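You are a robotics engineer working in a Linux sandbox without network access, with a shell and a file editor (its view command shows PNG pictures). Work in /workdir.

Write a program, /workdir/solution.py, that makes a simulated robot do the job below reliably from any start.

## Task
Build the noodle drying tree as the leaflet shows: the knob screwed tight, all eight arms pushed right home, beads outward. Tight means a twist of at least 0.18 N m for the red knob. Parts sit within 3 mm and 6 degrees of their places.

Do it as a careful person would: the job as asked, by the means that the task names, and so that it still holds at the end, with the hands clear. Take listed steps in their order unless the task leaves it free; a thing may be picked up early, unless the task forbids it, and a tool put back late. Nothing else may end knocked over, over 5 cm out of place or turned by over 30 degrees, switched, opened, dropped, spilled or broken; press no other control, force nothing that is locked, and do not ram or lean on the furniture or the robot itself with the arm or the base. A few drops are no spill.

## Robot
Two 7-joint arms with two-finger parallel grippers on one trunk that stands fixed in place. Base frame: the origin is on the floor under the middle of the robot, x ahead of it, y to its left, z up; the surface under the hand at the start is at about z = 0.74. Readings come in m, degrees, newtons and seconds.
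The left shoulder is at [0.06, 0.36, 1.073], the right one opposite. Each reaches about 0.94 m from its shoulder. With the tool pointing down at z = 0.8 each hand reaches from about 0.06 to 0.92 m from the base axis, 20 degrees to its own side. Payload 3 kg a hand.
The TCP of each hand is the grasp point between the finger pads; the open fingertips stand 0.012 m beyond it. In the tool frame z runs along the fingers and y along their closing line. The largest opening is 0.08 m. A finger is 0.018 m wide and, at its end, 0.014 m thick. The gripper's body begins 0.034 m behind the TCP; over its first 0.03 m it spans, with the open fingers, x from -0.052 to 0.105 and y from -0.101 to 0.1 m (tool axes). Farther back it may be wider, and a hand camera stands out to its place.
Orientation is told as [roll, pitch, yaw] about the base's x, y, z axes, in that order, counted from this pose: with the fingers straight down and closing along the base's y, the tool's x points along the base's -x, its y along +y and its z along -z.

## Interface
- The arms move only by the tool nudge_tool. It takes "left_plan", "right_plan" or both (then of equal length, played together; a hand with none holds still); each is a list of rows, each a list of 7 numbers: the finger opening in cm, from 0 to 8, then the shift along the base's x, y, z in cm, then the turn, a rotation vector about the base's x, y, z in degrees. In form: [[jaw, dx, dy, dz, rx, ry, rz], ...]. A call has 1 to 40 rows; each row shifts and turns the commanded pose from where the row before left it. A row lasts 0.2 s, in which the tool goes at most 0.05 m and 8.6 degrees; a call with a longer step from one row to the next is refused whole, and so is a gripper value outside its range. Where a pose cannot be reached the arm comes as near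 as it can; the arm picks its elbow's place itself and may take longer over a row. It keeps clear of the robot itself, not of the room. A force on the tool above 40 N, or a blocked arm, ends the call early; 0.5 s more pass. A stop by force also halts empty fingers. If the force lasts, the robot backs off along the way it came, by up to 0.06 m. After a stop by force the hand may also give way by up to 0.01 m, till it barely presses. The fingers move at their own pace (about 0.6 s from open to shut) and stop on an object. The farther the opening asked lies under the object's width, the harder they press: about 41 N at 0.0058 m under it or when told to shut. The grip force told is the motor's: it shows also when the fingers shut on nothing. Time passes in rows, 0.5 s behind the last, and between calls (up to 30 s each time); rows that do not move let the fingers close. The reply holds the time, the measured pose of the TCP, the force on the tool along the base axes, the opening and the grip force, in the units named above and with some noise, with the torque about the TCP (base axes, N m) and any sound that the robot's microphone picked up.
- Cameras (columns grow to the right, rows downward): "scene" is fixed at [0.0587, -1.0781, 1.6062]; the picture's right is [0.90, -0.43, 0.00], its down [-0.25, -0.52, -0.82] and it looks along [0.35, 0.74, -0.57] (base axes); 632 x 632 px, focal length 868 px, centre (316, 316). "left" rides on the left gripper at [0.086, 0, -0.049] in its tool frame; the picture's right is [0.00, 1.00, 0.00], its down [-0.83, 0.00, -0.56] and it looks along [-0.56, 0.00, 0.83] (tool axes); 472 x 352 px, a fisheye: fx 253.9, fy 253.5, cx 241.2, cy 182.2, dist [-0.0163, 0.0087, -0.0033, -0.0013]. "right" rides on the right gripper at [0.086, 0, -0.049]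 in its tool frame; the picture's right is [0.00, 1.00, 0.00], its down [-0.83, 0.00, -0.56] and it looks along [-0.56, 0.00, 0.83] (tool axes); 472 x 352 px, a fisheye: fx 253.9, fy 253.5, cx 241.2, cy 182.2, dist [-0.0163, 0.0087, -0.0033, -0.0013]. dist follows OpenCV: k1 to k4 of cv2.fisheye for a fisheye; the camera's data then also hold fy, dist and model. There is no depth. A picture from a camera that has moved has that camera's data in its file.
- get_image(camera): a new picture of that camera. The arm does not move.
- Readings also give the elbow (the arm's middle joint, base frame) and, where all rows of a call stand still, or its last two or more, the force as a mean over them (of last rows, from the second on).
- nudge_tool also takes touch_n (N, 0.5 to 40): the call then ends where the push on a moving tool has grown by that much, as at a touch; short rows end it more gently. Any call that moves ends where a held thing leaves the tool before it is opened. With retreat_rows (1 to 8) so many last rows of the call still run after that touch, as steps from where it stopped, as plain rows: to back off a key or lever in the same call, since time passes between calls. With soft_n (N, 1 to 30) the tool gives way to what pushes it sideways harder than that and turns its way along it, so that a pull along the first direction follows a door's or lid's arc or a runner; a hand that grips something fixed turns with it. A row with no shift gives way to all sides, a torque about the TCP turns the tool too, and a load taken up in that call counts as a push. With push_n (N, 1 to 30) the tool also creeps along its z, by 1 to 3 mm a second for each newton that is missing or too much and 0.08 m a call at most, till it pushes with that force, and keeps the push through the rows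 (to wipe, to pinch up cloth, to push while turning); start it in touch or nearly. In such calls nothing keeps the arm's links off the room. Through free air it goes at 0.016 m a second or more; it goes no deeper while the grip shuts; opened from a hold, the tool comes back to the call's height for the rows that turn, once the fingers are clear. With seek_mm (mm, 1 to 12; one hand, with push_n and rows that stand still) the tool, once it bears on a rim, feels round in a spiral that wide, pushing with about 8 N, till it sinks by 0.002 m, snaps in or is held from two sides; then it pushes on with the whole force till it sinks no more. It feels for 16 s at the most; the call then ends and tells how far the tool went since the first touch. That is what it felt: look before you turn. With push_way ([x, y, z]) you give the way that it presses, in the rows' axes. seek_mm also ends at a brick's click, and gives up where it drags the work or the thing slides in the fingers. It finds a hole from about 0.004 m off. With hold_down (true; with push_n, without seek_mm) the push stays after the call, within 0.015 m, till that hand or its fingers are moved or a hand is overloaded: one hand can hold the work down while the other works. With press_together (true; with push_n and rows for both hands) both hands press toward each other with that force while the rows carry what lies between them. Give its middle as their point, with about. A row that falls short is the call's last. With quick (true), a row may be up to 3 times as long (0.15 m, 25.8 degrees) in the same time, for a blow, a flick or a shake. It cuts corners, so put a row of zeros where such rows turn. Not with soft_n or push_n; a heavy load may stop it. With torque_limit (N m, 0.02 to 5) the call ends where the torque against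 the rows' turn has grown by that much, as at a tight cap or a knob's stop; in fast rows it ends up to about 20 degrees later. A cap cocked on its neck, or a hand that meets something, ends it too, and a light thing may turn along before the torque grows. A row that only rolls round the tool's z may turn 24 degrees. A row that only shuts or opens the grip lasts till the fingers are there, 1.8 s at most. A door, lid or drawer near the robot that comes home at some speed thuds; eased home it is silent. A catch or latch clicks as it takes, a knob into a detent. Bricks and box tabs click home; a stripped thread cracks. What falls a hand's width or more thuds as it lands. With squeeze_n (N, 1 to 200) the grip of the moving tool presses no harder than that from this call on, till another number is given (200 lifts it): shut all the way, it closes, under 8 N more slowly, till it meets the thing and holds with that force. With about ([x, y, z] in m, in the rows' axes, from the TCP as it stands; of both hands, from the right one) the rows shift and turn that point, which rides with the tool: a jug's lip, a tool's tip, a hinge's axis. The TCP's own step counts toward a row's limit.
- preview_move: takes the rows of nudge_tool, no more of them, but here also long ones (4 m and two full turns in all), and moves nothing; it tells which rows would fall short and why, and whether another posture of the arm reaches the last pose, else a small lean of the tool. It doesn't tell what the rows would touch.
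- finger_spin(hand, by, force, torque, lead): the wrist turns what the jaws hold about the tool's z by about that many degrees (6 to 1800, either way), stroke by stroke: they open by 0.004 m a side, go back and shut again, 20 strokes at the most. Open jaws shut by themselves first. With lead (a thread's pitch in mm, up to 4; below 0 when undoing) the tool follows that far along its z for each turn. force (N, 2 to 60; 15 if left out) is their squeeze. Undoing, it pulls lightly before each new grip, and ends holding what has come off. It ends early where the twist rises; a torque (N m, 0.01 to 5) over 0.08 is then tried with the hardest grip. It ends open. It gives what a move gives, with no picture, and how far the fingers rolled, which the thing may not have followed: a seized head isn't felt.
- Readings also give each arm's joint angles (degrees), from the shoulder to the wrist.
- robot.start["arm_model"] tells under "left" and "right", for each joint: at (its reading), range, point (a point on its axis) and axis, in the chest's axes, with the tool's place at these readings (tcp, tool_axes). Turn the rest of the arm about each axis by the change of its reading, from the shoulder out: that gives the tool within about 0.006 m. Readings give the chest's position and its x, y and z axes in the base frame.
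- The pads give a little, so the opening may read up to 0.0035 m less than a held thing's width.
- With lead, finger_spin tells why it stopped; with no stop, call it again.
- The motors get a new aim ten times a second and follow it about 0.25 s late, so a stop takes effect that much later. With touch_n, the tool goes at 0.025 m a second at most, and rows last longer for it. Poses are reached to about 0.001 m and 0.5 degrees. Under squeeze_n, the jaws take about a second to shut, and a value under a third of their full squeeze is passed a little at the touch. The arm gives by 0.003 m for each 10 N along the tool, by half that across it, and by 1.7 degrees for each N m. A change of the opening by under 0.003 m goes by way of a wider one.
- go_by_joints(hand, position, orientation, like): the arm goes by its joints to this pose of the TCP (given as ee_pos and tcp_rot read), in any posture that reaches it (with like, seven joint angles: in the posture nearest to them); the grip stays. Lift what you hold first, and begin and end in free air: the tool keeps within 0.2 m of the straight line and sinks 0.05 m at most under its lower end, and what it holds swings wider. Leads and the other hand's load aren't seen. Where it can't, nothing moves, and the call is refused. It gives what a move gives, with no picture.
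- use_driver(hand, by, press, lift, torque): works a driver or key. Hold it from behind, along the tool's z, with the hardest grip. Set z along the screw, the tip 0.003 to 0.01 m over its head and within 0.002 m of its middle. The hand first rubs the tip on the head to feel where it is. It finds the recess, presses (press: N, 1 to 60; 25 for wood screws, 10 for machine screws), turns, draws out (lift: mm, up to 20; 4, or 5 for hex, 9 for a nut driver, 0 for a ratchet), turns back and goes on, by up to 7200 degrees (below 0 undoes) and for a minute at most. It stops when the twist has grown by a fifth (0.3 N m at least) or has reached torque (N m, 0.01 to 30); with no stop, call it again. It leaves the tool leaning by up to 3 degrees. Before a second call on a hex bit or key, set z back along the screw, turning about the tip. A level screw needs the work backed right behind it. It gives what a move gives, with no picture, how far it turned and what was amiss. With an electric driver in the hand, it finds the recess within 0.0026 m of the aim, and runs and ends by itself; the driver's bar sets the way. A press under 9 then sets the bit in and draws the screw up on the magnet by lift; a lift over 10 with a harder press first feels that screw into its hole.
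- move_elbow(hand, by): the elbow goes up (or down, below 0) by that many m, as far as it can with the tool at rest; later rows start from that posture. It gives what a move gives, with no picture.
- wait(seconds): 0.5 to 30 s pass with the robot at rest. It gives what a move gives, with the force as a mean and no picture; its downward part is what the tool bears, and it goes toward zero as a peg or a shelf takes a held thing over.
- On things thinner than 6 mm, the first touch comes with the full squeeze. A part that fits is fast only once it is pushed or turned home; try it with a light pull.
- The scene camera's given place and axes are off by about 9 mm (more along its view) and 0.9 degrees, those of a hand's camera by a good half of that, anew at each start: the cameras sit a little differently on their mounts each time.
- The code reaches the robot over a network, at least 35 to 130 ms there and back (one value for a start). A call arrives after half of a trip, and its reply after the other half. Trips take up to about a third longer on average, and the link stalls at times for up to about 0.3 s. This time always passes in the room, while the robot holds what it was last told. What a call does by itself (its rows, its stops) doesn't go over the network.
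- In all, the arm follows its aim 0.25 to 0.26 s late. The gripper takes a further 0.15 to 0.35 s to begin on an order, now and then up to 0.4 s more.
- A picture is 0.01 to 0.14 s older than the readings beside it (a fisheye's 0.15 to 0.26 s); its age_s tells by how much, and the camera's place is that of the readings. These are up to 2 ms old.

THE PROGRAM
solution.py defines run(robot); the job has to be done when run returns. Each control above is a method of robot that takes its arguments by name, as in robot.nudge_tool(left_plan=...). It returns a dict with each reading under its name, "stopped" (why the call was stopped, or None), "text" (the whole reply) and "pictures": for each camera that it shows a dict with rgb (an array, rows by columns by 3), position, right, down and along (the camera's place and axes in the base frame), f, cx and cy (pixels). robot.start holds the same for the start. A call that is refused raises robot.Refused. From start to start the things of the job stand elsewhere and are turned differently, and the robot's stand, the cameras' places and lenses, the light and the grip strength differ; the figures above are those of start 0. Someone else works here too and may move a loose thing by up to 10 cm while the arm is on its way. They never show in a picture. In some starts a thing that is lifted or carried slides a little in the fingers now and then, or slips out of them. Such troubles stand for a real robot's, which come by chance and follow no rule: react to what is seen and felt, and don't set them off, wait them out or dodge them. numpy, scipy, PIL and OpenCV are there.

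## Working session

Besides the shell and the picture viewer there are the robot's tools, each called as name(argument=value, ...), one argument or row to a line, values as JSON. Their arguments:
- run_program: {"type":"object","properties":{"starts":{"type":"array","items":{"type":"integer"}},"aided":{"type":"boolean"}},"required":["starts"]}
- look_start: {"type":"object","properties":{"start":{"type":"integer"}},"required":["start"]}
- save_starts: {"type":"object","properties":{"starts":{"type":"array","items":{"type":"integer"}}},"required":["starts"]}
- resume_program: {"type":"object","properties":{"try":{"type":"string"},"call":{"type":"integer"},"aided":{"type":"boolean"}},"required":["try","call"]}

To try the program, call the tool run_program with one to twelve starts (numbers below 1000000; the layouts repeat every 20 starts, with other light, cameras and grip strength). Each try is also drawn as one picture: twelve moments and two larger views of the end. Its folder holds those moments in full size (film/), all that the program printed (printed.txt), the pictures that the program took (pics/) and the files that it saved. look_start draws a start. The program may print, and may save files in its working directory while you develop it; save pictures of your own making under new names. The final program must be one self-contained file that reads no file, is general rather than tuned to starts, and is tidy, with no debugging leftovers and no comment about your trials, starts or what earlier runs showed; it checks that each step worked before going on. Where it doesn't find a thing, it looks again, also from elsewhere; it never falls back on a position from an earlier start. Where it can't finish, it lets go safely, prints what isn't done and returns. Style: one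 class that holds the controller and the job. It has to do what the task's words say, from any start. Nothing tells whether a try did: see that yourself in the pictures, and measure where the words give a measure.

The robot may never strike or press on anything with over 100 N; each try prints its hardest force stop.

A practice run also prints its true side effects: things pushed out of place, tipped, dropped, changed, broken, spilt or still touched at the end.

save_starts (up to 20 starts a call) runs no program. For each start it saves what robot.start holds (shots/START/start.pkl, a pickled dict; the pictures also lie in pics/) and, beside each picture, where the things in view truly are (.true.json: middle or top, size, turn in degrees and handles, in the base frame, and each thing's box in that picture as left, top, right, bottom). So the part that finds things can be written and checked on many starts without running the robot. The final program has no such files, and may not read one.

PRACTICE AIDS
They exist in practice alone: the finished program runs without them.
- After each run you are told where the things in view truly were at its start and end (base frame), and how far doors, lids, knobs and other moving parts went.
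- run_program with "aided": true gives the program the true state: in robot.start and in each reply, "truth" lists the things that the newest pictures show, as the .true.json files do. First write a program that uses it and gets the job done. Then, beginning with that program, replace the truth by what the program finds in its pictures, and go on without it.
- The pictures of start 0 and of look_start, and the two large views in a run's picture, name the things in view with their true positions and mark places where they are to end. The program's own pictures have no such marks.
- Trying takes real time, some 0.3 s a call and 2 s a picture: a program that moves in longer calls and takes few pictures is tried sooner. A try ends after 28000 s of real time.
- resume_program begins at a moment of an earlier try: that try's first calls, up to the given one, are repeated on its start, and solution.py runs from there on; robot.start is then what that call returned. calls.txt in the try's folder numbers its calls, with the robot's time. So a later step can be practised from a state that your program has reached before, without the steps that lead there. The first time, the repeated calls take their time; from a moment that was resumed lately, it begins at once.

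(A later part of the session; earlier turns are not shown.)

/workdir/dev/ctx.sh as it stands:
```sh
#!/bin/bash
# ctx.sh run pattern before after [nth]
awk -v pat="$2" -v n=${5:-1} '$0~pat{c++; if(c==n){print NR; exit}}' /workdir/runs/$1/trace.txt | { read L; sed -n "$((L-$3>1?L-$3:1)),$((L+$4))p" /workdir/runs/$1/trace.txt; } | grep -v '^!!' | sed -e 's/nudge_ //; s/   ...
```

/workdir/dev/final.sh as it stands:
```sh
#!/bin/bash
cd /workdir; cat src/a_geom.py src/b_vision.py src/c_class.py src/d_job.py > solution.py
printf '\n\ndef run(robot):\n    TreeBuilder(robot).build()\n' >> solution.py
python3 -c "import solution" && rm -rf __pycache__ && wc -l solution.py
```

run_program(
  starts=[4,15,16,17,18,19],
  aided=true,
)

```text
start 4: the program ran to its end; ended at 2460 s after 1481 calls; force stops 4, the hardest at 50 N; side effects: none; picture: runs/032_start4/film.png
truly, at the start (base frame, m): marble foot middle [0.325, -0.161, 0.767], turned -165.0 degrees; square post middle [0.657, 0.083, 0.752], turned 59.0 degrees; green hub middle [0.542, -0.271, 0.759], turned 109.0 degrees; drying arm middle [0.339, 0.225, 0.763], turned -79.0 degrees; drying arm middle [0.347, 0.186, 0.763], turned -79.0 degrees; drying arm middle [0.354, 0.149, 0.763], turned -79.0 degrees; drying arm middle [0.362, 0.111, 0.763], turned -79.0 degrees; drying arm middle [0.338, -0.342, 0.763], turned -108.0 degrees; drying arm middle [0.326, -0.38, 0.763], turned -108.0 degrees; drying arm middle [0.315, -0.416, 0.763], turned -108.0 degrees; drying arm middle [0.304, -0.451, 0.763], turned -108.0 degrees; red knob middle [0.295, -0.53, 0.757], turned -179.0 degrees; notched rest middle [0.356, 0.169, 0.751], turned -79.0 degrees; leaflet middle [0.772, -0.281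, 0.873], turned -99.0 degrees; notched rest middle [0.326, -0.399, 0.751], turned -108.0 degrees
truly, at the end (base frame, m): marble foot middle [0.327, -0.161, 0.767], turned -164.0 degrees; square post middle [0.327, -0.164, 0.881], turned -164.0 degrees; green hub middle [0.328, -0.165, 0.969], turned 106.0 degrees; drying arm middle [0.225, -0.236, 0.753], turned 115.0 degrees; drying arm middle [0.402, -0.204, 0.959], turned -118.0 degrees; drying arm middle [0.354, 0.149, 0.763], turned -79.0 degrees; drying arm middle [0.361, 0.112, 0.763], turned -79.0 degrees; drying arm middle [0.408, -0.14, 0.961], turned -72.0 degrees; drying arm middle [0.288, -0.238, 0.96], turned 156.0 degrees; drying arm middle [0.353, -0.245, 0.959], turned -161.0 degrees; drying arm middle [0.303, -0.454, 0.763], turned -108.0 degrees; red knob middle [0.328, -0.166, 1.005], turned 119.0 degrees; semolina box middle [0.865, -0.635, 0.82], turned -97.0 degrees
GAVE UP ['4 of the arms are not in', 'the tree is not checked']
#142 the post no longer lies where it was | #267 there is no room to pick up the knob this way | #323 test drop knob | #441 test drop arm | #533 the right arm was held up on its way: stopped in row 14 (right hand):  | #654 test drop arm | #728 the right arm was held up on its way: stopped in row 39 (right hand):  | #800 the right arm does not get up | #945 the right arm was held up on its way: stopped in row 37 (right hand):  | #1028 no free way for the right arm | #1102 the right arm does not get up | #1244 no free way for the right arm | #1328 the right arm does not get up | #1404 the right arm was held up on its way: stopped in row 24 (right hand):  | #1481 the right arm does not get up

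start 15: the program ran to its end; ended at 820 s after 624 calls; force stops 0; side effects: none; picture: runs/032_start15/film.png
truly, at the start (base frame, m): marble foot middle [0.534, 0.018, 0.767], turned -153.0 degrees; square post middle [0.727, 0.267, 0.752], turned 81.0 degrees; green hub middle [0.659, -0.234, 0.759], turned 63.0 degrees; drying arm middle [0.428, 0.304, 0.763], turned -66.0 degrees; drying arm middle [0.444, 0.267, 0.763], turned -66.0 degrees; drying arm middle [0.46, 0.233, 0.763], turned -66.0 degrees; drying arm middle [0.475, 0.198, 0.763], turned -66.0 degrees; drying arm middle [0.462, -0.294, 0.763], turned -101.0 degrees; drying arm middle [0.454, -0.333, 0.763], turned -101.0 degrees; drying arm middle [0.447, -0.37, 0.763], turned -101.0 degrees; drying arm middle [0.441, -0.406, 0.763], turned -101.0 degrees; red knob middle [0.679, -0.38, 0.757], turned 170.0 degrees; notched rest middle [0.457, 0.253, 0.751], turned -66.0 degrees; notched rest middle [0.457, -0.352, 0.751], turned -101.0 degrees; leaflet middle [0.918, -0.153, 0.873], turned -101.0 degrees
truly, at the end (base frame, m): marble foot middle [0.534, 0.018, 0.767], turned -153.0 degrees; square post middle [0.63, 0.034, 0.773], turned 0.0 degrees; green hub middle [0.659, -0.234, 0.759], turned 63.0 degrees; drying arm middle [0.428, 0.304, 0.763], turned -66.0 degrees; drying arm middle [0.444, 0.267, 0.763], turned -66.0 degrees; drying arm middle [0.46, 0.233, 0.763], turned -66.0 degrees; drying arm middle [0.475, 0.198, 0.763], turned -66.0 degrees; drying arm middle [0.462, -0.294, 0.763], turned -101.0 degrees; drying arm middle [0.454, -0.333, 0.763], turned -101.0 degrees; drying arm middle [0.447, -0.37, 0.763], turned -101.0 degrees; drying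 arm middle [0.441, -0.406, 0.763], turned -101.0 degrees; red knob middle [0.679, -0.38, 0.757], turned 170.0 degrees; notched rest middle [0.457, -0.352, 0.751], turned -101.0 degrees
Not done: the post is not on; the hub is not on; the knob is not on; the knob is not tight; 8 of the arms are not in
#141 test drop post | #187 the fingers did not close on the post | #232 the fingers did not close on the post | #281 the fingers did not close on the post | #330 the fingers did not close on the post | #376 the fingers did not close on the post | #422 the fingers did not close on the post | #471 the fingers did not close on the post | #521 the fingers did not close on the post | #567 the fingers did not close on the post | #614 the fingers did not close on the post

start 16: the program ran to its end; ended at 787 s after 588 calls; force stops 0; side effects: none; picture: runs/032_start16/film.png
truly, at the start (base frame, m): marble foot middle [0.446, 0.014, 0.767], turned -114.0 degrees; square post middle [0.658, 0.204, 0.752], turned 103.0 degrees; green hub middle [0.598, -0.262, 0.759], turned -104.0 degrees; drying arm middle [0.529, 0.323, 0.763], turned -112.0 degrees; drying arm middle [0.514, 0.286, 0.763], turned -112.0 degrees; drying arm middle [0.5, 0.251, 0.763], turned -112.0 degrees; drying arm middle [0.486, 0.216, 0.763], turned -112.0 degrees; drying arm middle [0.459, -0.26, 0.763], turned -105.0 degrees; drying arm middle [0.449, -0.298, 0.763], turned -105.0 degrees; drying arm middle [0.439, -0.335, 0.763], turned -105.0 degrees; drying arm middle [0.43, -0.37, 0.763], turned -105.0 degrees; red knob middle [0.589, -0.353, 0.757], turned 72.0 degrees; leaflet middle [0.869, -0.075, 0.873], turned -97.0 degrees; notched rest middle [0.513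, 0.267, 0.751], turned -112.0 degrees; notched rest middle [0.45, -0.317, 0.751], turned -105.0 degrees
truly, at the end (base frame, m): marble foot middle [0.446, 0.014, 0.767], turned -114.0 degrees; square post middle [0.457, 0.007, 0.901], turned -114.0 degrees; green hub middle [0.598, -0.262, 0.759], turned -104.0 degrees; drying arm middle [0.529, 0.323, 0.763], turned -112.0 degrees; drying arm middle [0.514, 0.286, 0.763], turned -112.0 degrees; drying arm middle [0.5, 0.251, 0.763], turned -112.0 degrees; drying arm middle [0.486, 0.216, 0.763], turned -112.0 degrees; drying arm middle [0.459, -0.26, 0.763], turned -105.0 degrees; drying arm middle [0.449, -0.298, 0.763], turned -105.0 degrees; drying arm middle [0.439, -0.335, 0.763], turned -105.0 degrees; drying arm middle [0.43, -0.37, 0.763], turned -105.0 degrees; red knob middle [0.589, -0.353, 0.757], turned 72.0 degrees; notched rest middle [0.45, -0.317, 0.751], turned -105.0 degrees
Not done: the post is not on; the hub is not on; the knob is not on; the knob is not tight; 8 of the arms are not in
#141 test drop post | #171 no free way for the left arm | #200 no free way for the left arm | #230 no free way for the left arm | #326 no post is to be seen on the table | #366 no free way for the left arm | #395 no free way for the left arm | #424 no free way for the left arm | #510 no free way for the left arm | #549 no free way for the left arm | #578 no free way for the left arm

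start 17: the program ran to its end; ended at 311 s after 213 calls; force stops 0; side effects: noodle post is still touched; picture: runs/032_start17/film.png
truly, at the start (base frame, m): marble foot middle [0.48, -0.082, 0.767], turned -107.0 degrees; square post middle [0.591, 0.237, 0.752], turned 108.0 degrees; green hub middle [0.78, -0.433, 0.759], turned 4.0 degrees; drying arm middle [0.443, 0.255, 0.763], turned -103.0 degrees; drying arm middle [0.434, 0.216, 0.763], turned -103.0 degrees; drying arm middle [0.425, 0.179, 0.763], turned -103.0 degrees; drying arm middle [0.416, 0.142, 0.763], turned -103.0 degrees; drying arm middle [0.463, -0.268, 0.763], turned -117.0 degrees; drying arm middle [0.445, -0.303, 0.763], turned -117.0 degrees; drying arm middle [0.427, -0.337, 0.763], turned -117.0 degrees; drying arm middle [0.411, -0.369, 0.763], turned -117.0 degrees; red knob middle [0.547, -0.479, 0.757], turned 95.0 degrees; notched rest middle [0.442, -0.322, 0.751], turned -117.0 degrees; notched rest middle [0.436, 0.197, 0.751], turned -103.0 degrees; leaflet middle [0.801, -0.001, 0.873], turned -78.0 degrees
truly, at the end (base frame, m): marble foot middle [0.48, -0.082, 0.767], turned -107.0 degrees; square post middle [0.523, -0.235, 1.115], turned 69.0 degrees; green hub middle [0.78, -0.433, 0.759], turned 4.0 degrees; drying arm middle [0.443, 0.255, 0.763], turned -103.0 degrees; drying arm middle [0.434, 0.216, 0.763], turned -103.0 degrees; drying arm middle [0.425, 0.179, 0.763], turned -103.0 degrees; drying arm middle [0.416, 0.142, 0.763], turned -103.0 degrees; drying arm middle [0.463, -0.268, 0.763], turned -117.0 degrees; drying arm middle [0.445, -0.303, 0.763], turned -117.0 degrees; drying arm middle [0.427, -0.337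, 0.763], turned -117.0 degrees; drying arm middle [0.411, -0.369, 0.763], turned -117.0 degrees; red knob middle [0.547, -0.479, 0.757], turned 95.0 degrees; notched rest middle [0.442, -0.322, 0.751], turned -117.0 degrees
GAVE UP ['the post is not on', 'the hub is not on', 'the knob is not on', 'the knob is not tight', '8 of the arms are not in', 'the tree is not checked']
#143 test drop post | #200 there is no room to put the post on this way | #201 the right arm does not get up | #202 the right arm does not get up | #203 the right arm does not get up | #204 the right arm does not get up | #205 the right arm does not get up | #206 the right arm does not get up | #207 the right arm does not get up | #208 the right arm does not get up | #209 the right arm does not get up | #210 the right arm does not get up | #211 the right arm does not get up | #212 the right arm does not get up | #213 the right arm does not get up

start 18: the program ran to its end; ended at 1258 s after 1051 calls; force stops 0; side effects: noodle knob on the floor; picture: runs/032_start18/film.png
truly, at the start (base frame, m): marble foot middle [0.448, -0.058, 0.767], turned -92.0 degrees; square post middle [0.557, 0.224, 0.752], turned 79.0 degrees; green hub middle [0.575, -0.262, 0.759], turned -126.0 degrees; drying arm middle [0.336, 0.208, 0.763], turned -72.0 degrees; drying arm middle [0.348, 0.17, 0.763], turned -72.0 degrees; drying arm middle [0.36, 0.134, 0.763], turned -72.0 degrees; drying arm middle [0.372, 0.098, 0.763], turned -72.0 degrees; drying arm middle [0.378, -0.286, 0.763], turned -105.0 degrees; drying arm middle [0.368, -0.325, 0.763], turned -105.0 degrees; drying arm middle [0.358, -0.361, 0.763], turned -105.0 degrees; drying arm middle [0.349, -0.396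, 0.763], turned -105.0 degrees; red knob middle [0.641, -0.447, 0.757], turned -118.0 degrees; leaflet middle [0.824, -0.087, 0.873], turned -84.0 degrees; mixing basin middle [0.835, 0.38, 0.783], turned -90.0 degrees; notched rest middle [0.369, -0.344, 0.751], turned -105.0 degrees; semolina box middle [0.865, -0.58, 0.82], turned -102.0 degrees
truly, at the end (base frame, m): marble foot middle [0.448, -0.058, 0.767], turned -92.0 degrees; square post middle [0.448, -0.058, 0.88], turned -91.0 degrees; green hub middle [0.448, -0.058, 0.969], turned -91.0 degrees; drying arm middle [0.336, 0.208, 0.763], turned -72.0 degrees; drying arm middle [0.348, 0.17, 0.763], turned -72.0 degrees; drying arm middle [0.36, 0.134, 0.763], turned -72.0 degrees; drying arm middle [0.372, 0.098, 0.763], turned -72.0 degrees; drying arm middle [0.378, -0.286, 0.763], turned -105.0 degrees; drying arm middle [0.368, -0.325, 0.763], turned -105.0 degrees; drying arm middle [0.358, -0.361, 0.763], turned -105.0 degrees; drying arm middle [0.349, -0.396, 0.763], turned -105.0 degrees; notched rest middle [0.369, -0.344, 0.751], turned -105.0 degrees
Not done: the knob is not on; the knob is not tight; 8 of the arms are not in
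#142 test drop post | #164 test drop hub | #185 test drop knob | #262 no knob is to be seen on the table | #342 no knob is to be seen on the table | #422 no knob is to be seen on the table | #499 no knob is to be seen on the table | #577 no knob is to be seen on the table | #654 no knob is to be seen on the table | #731 no knob is to be seen on the table | #808 no knob is to be seen on the table | #886 no knob is to be seen on the table | #963 no knob is to be seen on the table | #1041 no knob is to be seen on the table

start 19: the program ran to its end; ended at 977 s after 747 calls; force stops 0; side effects: none; picture: runs/032_start19/film.png
truly, at the start (base frame, m): marble foot middle [0.514, -0.116, 0.767], turned 149.0 degrees; square post middle [0.585, 0.251, 0.752], turned 86.0 degrees; green hub middle [0.642, -0.32, 0.759], turned -97.0 degrees; drying arm middle [0.46, 0.248, 0.763], turned -124.0 degrees; drying arm middle [0.438, 0.215, 0.763], turned -124.0 degrees; drying arm middle [0.417, 0.184, 0.763], turned -124.0 degrees; drying arm middle [0.395, 0.152, 0.763], turned -124.0 degrees; drying arm middle [0.319, -0.28, 0.763], turned -86.0 degrees; drying arm middle [0.321, -0.32, 0.763], turned -86.0 degrees; drying arm middle [0.324, -0.358, 0.763], turned -86.0 degrees; drying arm middle [0.327, -0.394, 0.763], turned -86.0 degrees; red knob middle [0.717, -0.399, 0.757], turned -20.0 degrees; notched rest middle [0.433, 0.197, 0.751], turned -124.0 degrees; notched rest middle [0.329, -0.337, 0.751], turned -86.0 degrees; leaflet middle [0.844, -0.008, 0.873], turned -85.0 degrees
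truly, at the end (base frame, m): marble foot middle [0.514, -0.116, 0.767], turned 149.0 degrees; square post middle [0.514, -0.116, 0.88], turned -121.0 degrees; green hub middle [0.515, -0.116, 0.969], turned -122.0 degrees; drying arm middle [0.46, 0.248, 0.763], turned -124.0 degrees; drying arm middle [0.438, 0.215, 0.763], turned -124.0 degrees; drying arm middle [0.417, 0.184, 0.763], turned -124.0 degrees; drying arm middle [0.395, 0.152, 0.763], turned -124.0 degrees; drying arm middle [0.319, -0.28, 0.763], turned -86.0 degrees; drying arm middle [0.321, -0.32, 0.763], turned -86.0 degrees; drying arm middle [0.324, -0.358, 0.763], turned -86.0 degrees; drying arm middle [0.327, -0.394, 0.763], turned -86.0 degrees; red knob middle [0.752, -0.378, 0.756], turned -84.0 degrees; notched rest middle [0.329, -0.337, 0.751], turned -86.0 degrees
Not done: the knob is not on; the knob is not tight; 8 of the arms are not in; the tree is not checked
#211 test drop knob | #251 the knob no longer lies where it was | #294 the knob no longer lies where it was | #334 the knob no longer lies where it was | #383 the knob does not sit in the fingers as it should | #430 the knob no longer lies where it was | #471 the knob no longer lies where it was | #514 the knob no longer lies where it was | #601 the knob does not go onto its seat | #698 the knob does not go onto its seat | #745 the knob no longer lies where it was
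```

```bash
cd /workdir; ls runs | tail -8; tail -3 solution.py; ls dev/final_031.py; for s in 15 16 17 18 19; do echo == $s; grep -n -E "SETBACK|choose_grip" runs/032_start$s/trace.txt | head -7 | cut -c1-210; done
```

```text
031_start22
031_start25
032_start15
032_start16
032_start17
032_start18
032_start19
032_start4
_LIMIT = 14
def run(robot):
    _go(TreeBuilder(Proxy(robot)))
dev/final_031.py
== 15
102:choose_grip post left grip [ -3.7   0.  111.5]z[ 0.93  0.   -0.38]x180.0 seat 180 (0.2s)
114:SETBACK RuntimeError('test drop post') ['fit_upright', 'carry_on', 'line_up', 'travel', '_pl', '_drop']
142:choose_grip post left grip [ -3.7   0.  111.5]z[ 0.93  0.   -0.38]x180.0 seat 180 (0.2s)
153:SETBACK RuntimeError('the fingers did not close on the post') ['fit_upright', 'carry_on', '_f', 'fetch', 'grasp']
181:choose_grip post right grip [ -3.7  -0.  111.5]z[ 0.93  0.   -0.38]x-0.0 seat -90 (0.1s)
191:SETBACK RuntimeError('the fingers did not close on the post') ['fit_upright', 'carry_on', '_f', 'fetch', 'grasp']
222:choose_grip post right grip [ -3.7  -0.  111.5]z[ 0.93  0.   -0.38]x-0.0 seat 90 (0.2s)
== 16
104:choose_grip post left grip [ -3.7   0.  111.5]z[ 0.93  0.   -0.38]x180.0 seat 180 (0.1s)
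116:SETBACK RuntimeError('test drop post') ['fit_upright', 'carry_on', 'line_up', '_pi', '_drop']
148:SETBACK RuntimeError('no free way for the left arm') ['fit_upright', 'carry_on', 'locate', 'search', 'pick_out', 'look', 'travel']
180:SETBACK RuntimeError('no free way for the left arm') ['fit_upright', 'carry_on', 'locate', 'search', 'pick_out', 'look', 'travel']
212:SETBACK RuntimeError('no free way for the left arm') ['fit_upright', 'carry_on', 'locate', 'search', 'pick_out', 'look', 'travel']
276:SETBACK RuntimeError('no post is to be seen on the table') ['fit_upright', 'carry_on', 'locate', 'search']
316:SETBACK RuntimeError('no free way for the left arm') ['fit_upright', 'carry_on', 'locate', 'search', 'pick_out', 'look', 'travel']
== 17
103:choose_grip post left grip [ -3.7   0.  111.5]z[ 0.93  0.   -0.38]x180.0 seat 180 (0.1s)
115:SETBACK RuntimeError('test drop post') ['fit_upright', 'carry_on', 'line_up', 'travel', '_pl', '_drop']
143:choose_grip post right grip [ -3.7   0.  111.5]z[ 0.93  0.   -0.38]x180.0 seat 0 (0.2s)
172:SETBACK RuntimeError('there is no room to put the post on this way') ['fit_upright', 'carry_on', 'line_up']
179:SETBACK RuntimeError('the right arm does not get up') ['put_back', 'travel', 'unwind']
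186:SETBACK RuntimeError('the right arm does not get up') ['put_back', 'travel', 'unwind']
193:SETBACK RuntimeError('the right arm does not get up') ['put_back', 'travel', 'unwind']
== 18
102:choose_grip post left grip [ -3.7   0.  111.5]z[ 0.93  0.   -0.38]x180.0 seat -90 (0.2s)
115:SETBACK RuntimeError('test drop post') ['fit_upright', 'carry_on', 'line_up', '_pi', '_drop']
127:choose_grip hub right grip [-0.  0. 40.]z[ 0. -0. -1.]x150.0 seat 90 (0.7s)
140:SETBACK RuntimeError('test drop hub') ['fit_upright', 'carry_on', 'line_up', '_pi', '_drop']
153:choose_grip knob right grip [-0.  0. 23.]z[ 0.  0. -1.]x180.0 seat 0 (1.3s)
166:SETBACK RuntimeError('test drop knob') ['fit_knob', 'carry_on', 'line_up', '_pi', '_drop']
217:SETBACK RuntimeError('no knob is to be seen on the table') ['fit_knob', 'carry_on', 'locate', 'search']
== 19
100:choose_grip post left grip [ -3.9   0.  110.8]z[ 0.98  0.   -0.21]x180.0 seat 180 (0.2s)
143:choose_grip hub right grip [ 0. -0. 40.]z[-0.  0. -1.]x-75.0 seat -90 (0.5s)
182:choose_grip knob right grip [-0. -0. 23.]z[ 0.  0. -1.]x-165.0 seat -90 (1.1s)
195:SETBACK RuntimeError('test drop knob') ['fit_knob', 'carry_on', '_f', '_drop']
249:choose_grip knob right grip [-0. -0. 23.]z[ 0.  0. -1.]x-150.0 seat 0 (1.1s)
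254:SETBACK RuntimeError('the knob no longer lies where it was') ['fit_knob', 'carry_on', '_f', 'fetch']
310:choose_grip knob right grip [ 0. -0. 23.]z[-0.  0. -1.]x-0.0 seat 180 (1.1s)
```

View /workdir/runs/032_start15/film.png

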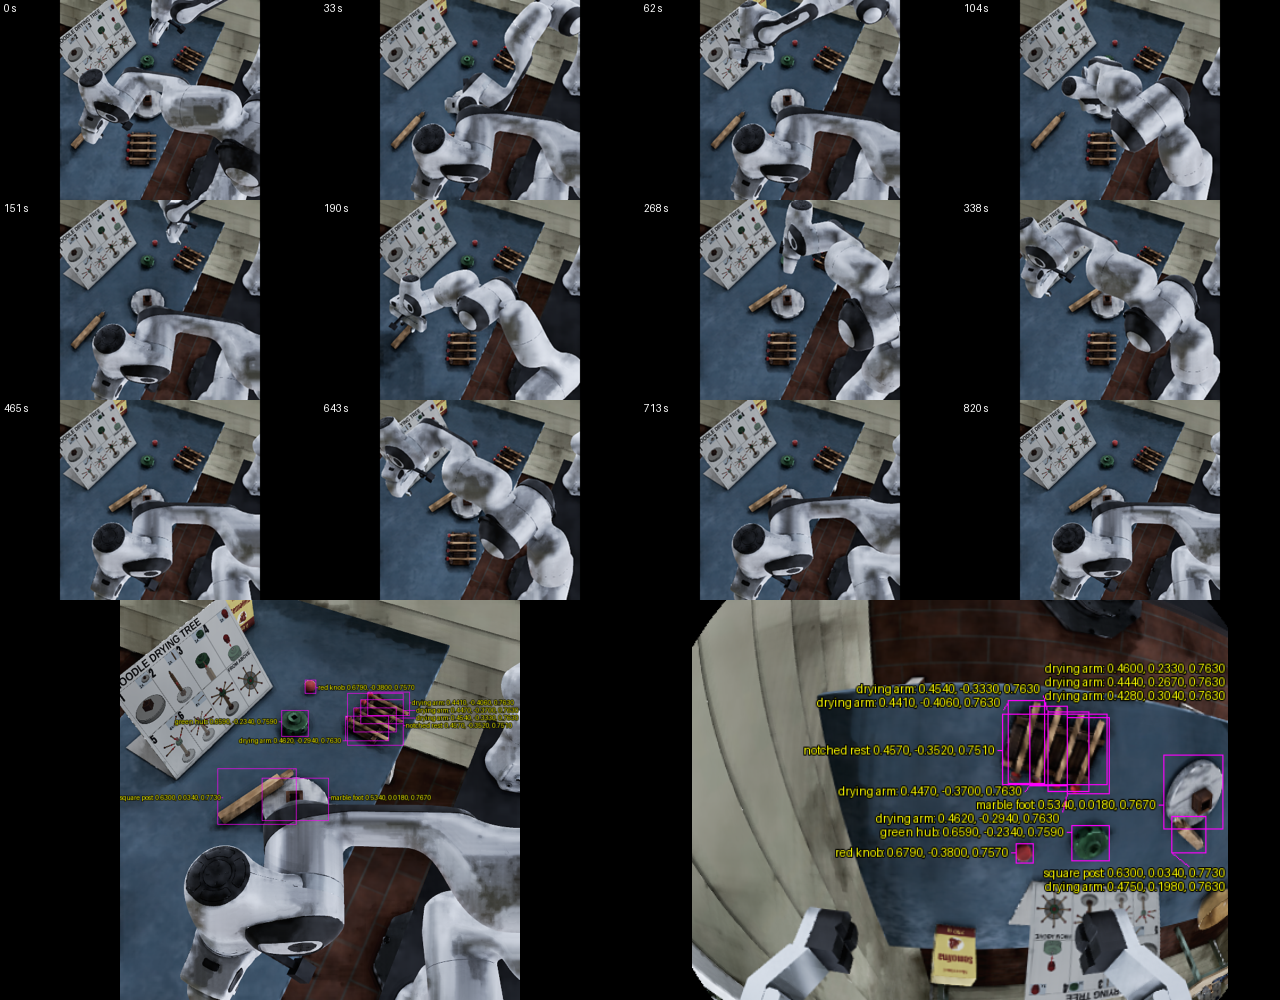

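```bash
cd /workdir; dev/final.sh; Q=1 W=200 dev/ctx.sh 032_start15 "SETBACK.*did not close" 12 0;  echo; Q=1 W=200 dev/ctx.sh 032_start17 "SETBACK.*no room" 30 15
```

```text
1610 solution.py
refine post sup 1.00 sh[1.] sc 0.15 d[ 0.01 -0. 0.02 0.38 0.69 -0.13] [688.2 131.5 754.1]z[-0.5 -0.85 0.16]x177.0 
choose_grip post left grip [ -3.7 0. 111.5]z[ 0.93 0. -0.38]x180.0 seat 180 
 #178 t243 r n18 p[ 359.1 -501.4 1136.9] F[-0.6, -0.4, -0.6] w0.08 q[ 17 -51 -32 146 -25 81 -1] 
 #179 t244 move_e r n0 p[ 359.1 -500.5 1137.3] F[0.9, 0.1, 0.2] w0.08 q[-10 -43 -12 147 -9 76 -16] {'by': 0.03606180936173642} 
 #181 t249 l n19 p[632.8 37.2 835. ] F[0.5, 0.8, -0.4] w0.0495 q[ 31 45 2 84 -15 68 -84] 
 #183 picture 38 left 
refine post sup 0.74 sh[0.74] sc 0.36 d[-0.5 0.19 -0.03 -0.02 -0.01 -0.12] [687.9 131.6 754.1]z[-0.5 -0.85 0.16]x177.0 
 #184 t252 l n6 p[633.3 37.1 811.9] F[-0.5, -0.4, 0.9] w0.0495 q[ 31 48 2 84 -16 66 -84] {'tn': 6} 
 #185 t255 l n9 p[633.5 37.4 783.7] F[-0.1, 0.2, 0.3] w0.0495 q[ 31 51 2 83 -16 64 -84] {'tn': 3} 
 #186 t256 l n4 p[633.5 37.4 783.8] F[-1.1, 0.3, -0.2] w0.0495 q[ 31 51 2 83 -16 64 -84] 
 #187 t258 l n7 p[633.6 37.3 834. ] F[-0.5, -0.3, -0.2] w0.0495 q[ 31 46 3 84 -16 68 -84] 
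SETBACK RuntimeError('the fingers did not close on the post') ['fit_upright', 'carry_on', '_f', 'fetch', 'grasp']

refine post sup 0.98 sh[0.98] sc 0.20 d[ 0.21 0.16 0.02 0. 0.02 -0.04] [516.9 169.2 751.7]z[ 0.34 -0.94 -0. ]x174.7 
choose_grip post right grip [ -3.7 0. 111.5]z[ 0.93 0. -0.38]x180.0 seat 0 
 #180 t240 r n12 p[553.8 65.2 817.1] F[-0.1, -0.6, -0.2] w0.0501 q[ 10 41 29 109 5 29 98] 
 #182 picture 38 right 
refine post sup 0.99 sh[0.99] sc 0.26 d[-0.33 -0.5 0.09 0.01 0. 0.02] [516.5 168.7 751.8]z[ 0.34 -0.94 -0. ]x156.3 
 #183 t243 r n8 p[554.3 64.7 785.5] F[-0.1, 1.0, 0.2] w0.0501 q[ 11 45 28 107 5 26 97] {'tn': 6} 
 #184 t244 r n2 p[555.4 64. 784.6] F[-0.2, -0.3, -0.5] w0.0501 q[ 11 46 28 107 5 27 96] 
 #185 t245 r n2 p[554.2 64.6 784.2] F[0.0, 0.5, 0.1] w0.0501 q[ 11 45 28 107 5 27 97] 
 #186 t246 r n2 p[555.3 63.9 783.1] F[0.2, -0.4, -0.1] w0.0501 q[ 11 46 28 107 5 27 96] 
 #187 t248 r n9 p[554.2 64.2 755. ] F[-0.9, -0.5, -0.3] w0.0501 q[ 12 49 27 106 4 24 96] {'tn': 3} 
 #188 t250 r n4 p[554.3 64.2 755.1] F[0.8, -0.4, 3.1] w0.0236 q[ 12 49 27 106 4 25 96] 
 #189 t252 r n7 p[554.5 64.6 794.8] F[-0.4, 0.1, -1.3] w0.0236 q[ 11 44 28 108 6 28 96] 
route_costs r n10 worst 16.0 cost 31.3 
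route_costs r n66 worst 16.0 cost 21.6 
route_costs r n132 worst 16.0 cost 21.6 
 #191 t267 r n40 p[ 329.8 -583.9 1158.6] F[-0.2, 0.4, -1.2] w0.0236 q[ 29 -73 -72 133 3 89 -88] 
 #192 t272 r n21 p[478.9 -87.7 951.1] F[0.4, 0.7, -1.2] w0.0236 q[114 -71 -97 158 11 -16 -94] 
route_costs r n5 worst 7.5 cost 7.7 
route_costs r n17 worst 7.5 cost 7.7 
 #194 t274 r n8 p[ 443.1 -210. 1140.4] F[0.5, -0.6, -0.7] w0.0236 q[ 65 -66 -57 163 15 23 -74] 
 #195 t277 go_by_ r n0 p[ 360. -500.3 1140.3] F[-0.5, 0.9, -1.5] w0.0236 q[-17 -42 -6 146 -4 76 -21] 
unwind right 
route_costs r n10 worst 16.0 cost 24.1 
route_costs r n28 worst 16.0 cost 21.9 
route_costs r n56 worst 16.0 cost 21.9 
 #197 t285 r n30 p[480.4 -84.2 947.6] F[0.0, 0.4, -0.8] w0.0236 q[ 115 -74 -94 156 29 -17 -110] 
 #198 t288 move_e r n0 p[480.8 -84.7 948.2] F[0.9, 0.4, -0.7] w0.0236 q[ 132 -47 -126 145 -73 -33 -9] {'by': 0.23300561802919262} {'right hand out of reach, approached as far as the arm can': 'row 1'}
 #200 picture 39 right square post in tool [-4.75 -0.33 1.35] tilt 0
measure_load post n1 first sup 0.89 sh[0.89] sc 0.13 change [-0.37 0.06 0.92][-0. 0.13 0.02]
SETBACK RuntimeError('there is no room to put the post on this way') ['fit_upright', 'carry_on', 'line_up']
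STEP call 200 t289
route_costs r n5 worst 295.7 cost 333.6 
route_costs r n17 worst 295.7 cost 333.6 
route_costs r n34 worst 295.7 cost 333.6 
 #201 t292 r n13 p[ 491.6 -123. 988.9] F[0.0, 2.1, -0.6] w0.0236 q[ 117 -52 -115 139 -105 -23 21] {'tn': 3} 
SETBACK RuntimeError('the right arm does not get up') ['put_back', 'travel', 'unwind']
STEP call 201 t292
route_costs r n5 worst 336.7 cost 388.3 
route_costs r n17 worst 345.3 cost 372.5 
route_costs r n34 worst 345.3 cost 372.5 
 #202 t296 r n13 p[ 501.6 -162.2 1028.2] F[0.7, 0.1, -1.4] w0.0236 q[ 112 -48 -110 132 -125 -29 47] {'tn': 3} 
SETBACK RuntimeError('the right arm does not get up') ['put_back', 'travel', 'unwind']
STEP call 202 t296
```

```bash
cd /workdir; cat > dev/q.py <<'E'
import re,sys,glob,numpy as np
for f in sorted(sum([glob.glob(f'/workdir/runs/{p}/trace.txt') for p in sys.argv[1:]],[])):
    t=open(f).read(); q=np.array([[int(x) for x in m.split()] for m in re.findall(r' q\[([-\d ]+)\]',t)])
    w=[float(x) for x in re.findall(r'worst ([\d.]+)',t)]
    print(f.split('/')[-2],'q6min',q[:,5].min(),'|q3|max',abs(q[:,2]).max(),'q4max',q[:,3].max(),'elbow by max',max([float(x) for x in re.findall(r"'by': (0\.\d+)",t)]+[0]).__round__(2),'worst',sorted(set(np.round(w).astype(int).tolist()))[-4:])
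E
python3 dev/q.py '026_*' '027_*' '030_*' '032_*'; python3 - <<'E'
import pickle
s=pickle.load(open('/workdir/shots/0/start.pkl','rb')); print(s['arm_model']['right']['range'])
E
grep -n -E "SETBACK|plan_arm|DONE|held up|leant" runs/032_start4/trace.txt | cut -c1-260 | head -40
```

```text
026_start10 q6min 24 |q3|max 79 q4max 147 elbow by max 0.13 worst [162, 638, 693, 1014]
026_start3 q6min 24 |q3|max 159 q4max 164 elbow by max 0.07 worst [3, 6, 17, 50]
026_start4 q6min 23 |q3|max 137 q4max 165 elbow by max 0.14 worst [0, 2, 101]
026_start6 q6min 31 |q3|max 62 q4max 148 elbow by max 0.04 worst [235, 236, 426, 901]
026_start7 q6min 18 |q3|max 62 q4max 149 elbow by max 0.06 worst []
026_start8 q6min 14 |q3|max 57 q4max 168 elbow by max 0 worst [54, 59, 95, 108]
027_start10 q6min 26 |q3|max 54 q4max 147 elbow by max 0.05 worst [638, 752, 1014, 1260]
027_start11 q6min 32 |q3|max 136 q4max 152 elbow by max 0.11 worst [2]
027_start12 q6min 16 |q3|max 68 q4max 160 elbow by max 0 worst [0, 49]
027_start4 q6min 23 |q3|max 158 q4max 166 elbow by max 0.21 worst [9, 13, 110, 580]
027_start6 q6min 28 |q3|max 49 q4max 146 elbow by max 0.04 worst [10, 229, 426, 904]
027_start9 q6min 25 |q3|max 161 q4max 160 elbow by max 0.06 worst [2, 3, 142, 262]
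030_start15 q6min 31 |q3|max 57 q4max 154 elbow by max 0.06 worst []
030_start16 q6min 20 |q3|max 107 q4max 166 elbow by max 0.08 worst []
030_start17 q6min 18 |q3|max 70 q4max 159 elbow by max 0.03 worst []
030_start18 q6min 22 |q3|max 71 q4max 170 elbow by max 0.03 worst []
030_start19 q6min 25 |q3|max 66 q4max 167 elbow by max 0.04 worst [0, 152]
030_start4 q6min 20 |q3|max 139 q4max 168 elbow by max 0.07 worst [4, 15, 20, 44]
032_start15 q6min 33 |q3|max 52 q4max 154 elbow by max 0.04 worst []
032_start16 q6min 20 |q3|max 107 q4max 165 elbow by max 0.08 worst [1145, 1342, 1364, 1538]
032_start17 q6min -33 |q3|max 126 q4max 163 elbow by max 0.23 worst [337, 345, 370, 395]
032_start18 q6min 21 |q3|max 59 q4max 170 elbow by max 0.03 worst []
032_start19 q6min 25 |q3|max 74 q4max 166 elbow by max 0.07 worst []
032_start4 q6min 14 |q3|max 117 q4max 173 elbow by max 0.08 worst [50, 68, 74, 478]
[[-164.0, 164.0], [-99.0, 99.0], [-164.0, 164.0], [6.0, 174.0], [-164.0, 164.0], [-33.0, 179.0], [-209.0, 119.0]]
98:take_stock DONE stock call 126 (14.1s)
117:SETBACK RuntimeError('the post no longer lies where it was') ['fit_upright', 'carry_on', '_f', 'fetch']
190:fit_upright DONE post call 224 (2.3s)
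230:fit_upright DONE hub call 257 (0.9s)
242:SETBACK RuntimeError('there is no room to pick up the knob this way') ['fit_knob', 'carry_on', '_f', 'fetch']
292:SETBACK RuntimeError('test drop knob') ['fit_knob', 'carry_on', '_f', '_drop']
419:fit_knob DONE knob call 426 (3.7s)
421:plan_arm right hole 0 rod 4 grip [-3.5  0.  82. ]z[ 0.87  0.   -0.5 ]x180.0 roll 0 cost 0.3 (2.9s)
435:SETBACK RuntimeError('test drop arm') ['fit_arm', 'line_up', '_pi', '_drop']
493:plan_arm left hole 0 rod 7 grip [-3.8  0.  81.4]z[ 0.94  0.   -0.34]x180.0 roll 0 cost 0.1 (3.5s)
533:fit_arm DONE arm 1 call 529 (6.3s)
535:plan_arm right hole 5 rod 3 grip [-1.3  3.5 81.4]z[ 0.32 -0.88 -0.34]x110.0 roll 70 cost 3.5 (2.1s)
538:!! fit_arm RuntimeError('the right arm was held up on its way: stopped in row 14 (right hand): the force on the tool passed its limit at 50 N (the readings are from after the stop); the commanded pose is now the measured one')
539:SETBACK RuntimeError('the right arm was held up on its way: stopped in row 14 (right hand): the force on the tool passed its limit at 50 N (the readings are from after the stop); the commanded pose is now the measured one') ['fit_arm', '_f', 'fetch', 'trav
571:plan_arm right hole 5 rod 0 grip [-1.2  3.3 82. ]z[ 0.3  -0.81 -0.5 ]x110.0 roll 70 cost 3.5 (2.0s)
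617:fit_arm DONE arm 2 call 583 (4.1s)
619:plan_arm right hole 6 rod 0 grip [-3.4  0.7 82. ]z[ 0.85 -0.18 -0.5 ]x168.0 roll 12 cost 0.6 (1.8s)
658:fit_arm DONE arm 3 call 610 (2.3s)
660:plan_arm right hole 7 rod 1 grip [-3.8  0.  81.4]z[ 0.94  0.   -0.34]x180.0 roll 0 cost 0.0 (1.9s)
702:fit_arm DONE arm 4 call 640 (2.6s)
704:plan_arm right hole 4 rod 1 grip [-1.3 -3.5 81.4]z[ 0.32  0.88 -0.34]x-110.0 roll -70 cost 1.8 (1.5s)
719:SETBACK RuntimeError('test drop arm') ['fit_arm', 'line_up', '_pi', '_drop']
801:!! fit_arm RuntimeError('the right arm was held up on its way: stopped in row 39 (right hand): the force on the tool passed its limit at 40 N (the readings are from after the stop); the commanded pose is now the measured one')
802:SETBACK RuntimeError('the right arm was held up on its way: stopped in row 39 (right hand): the force on the tool passed its limit at 40 N (the readings are from after the stop); the commanded pose is now the measured one') ['fit_arm', 'locate', 'search', 
883:SETBACK RuntimeError('the right arm does not get up') ['fit_arm', 'locate', 'search', 'pick_out', 'look', 'travel', 'unwind']
1037:!! fit_arm RuntimeError('the right arm was held up on its way: stopped in row 37 (right hand): the force on the tool passed its limit at 40 N (the readings are from after the stop); the commanded pose is now the measured one')
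1038:SETBACK RuntimeError('the right arm was held up on its way: stopped in row 37 (right hand): the force on the tool passed its limit at 40 N (the readings are from after the stop); the commanded pose is now the measured one') ['fit_arm', 'locate', 'search',
1127:SETBACK RuntimeError('no free way for the right arm') ['fit_arm', 'locate', 'search', 'pick_out', 'look', 'travel']
1207:SETBACK RuntimeError('the right arm does not get up') ['fit_arm', 'locate', 'search', 'pick_out', 'look', 'travel', 'unwind']
1362:SETBACK RuntimeError('no free way for the right arm') ['fit_arm', 'locate', 'search', 'pick_out', 'look', 'travel']
1453:SETBACK RuntimeError('the right arm does not get up') ['fit_arm', 'locate', 'search', 'pick_out', 'look', 'travel', 'unwind']
1535:!! fit_arm RuntimeError('the right arm was held up on its way: stopped in row 24 (right hand): the force on the tool passed its limit at 40 N (the readings are from after the stop); the commanded pose is now the measured one')
1536:SETBACK RuntimeError('the right arm was held up on its way: stopped in row 24 (right hand): the force on the tool passed its limit at 40 N (the readings are from after the stop); the commanded pose is now the measured one') ['fit_arm', 'locate', 'search',
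1618:SETBACK RuntimeError('the right arm does not get up') ['fit_arm', 'locate', 'search', 'pick_out', 'look', 'travel', 'unwind']
```

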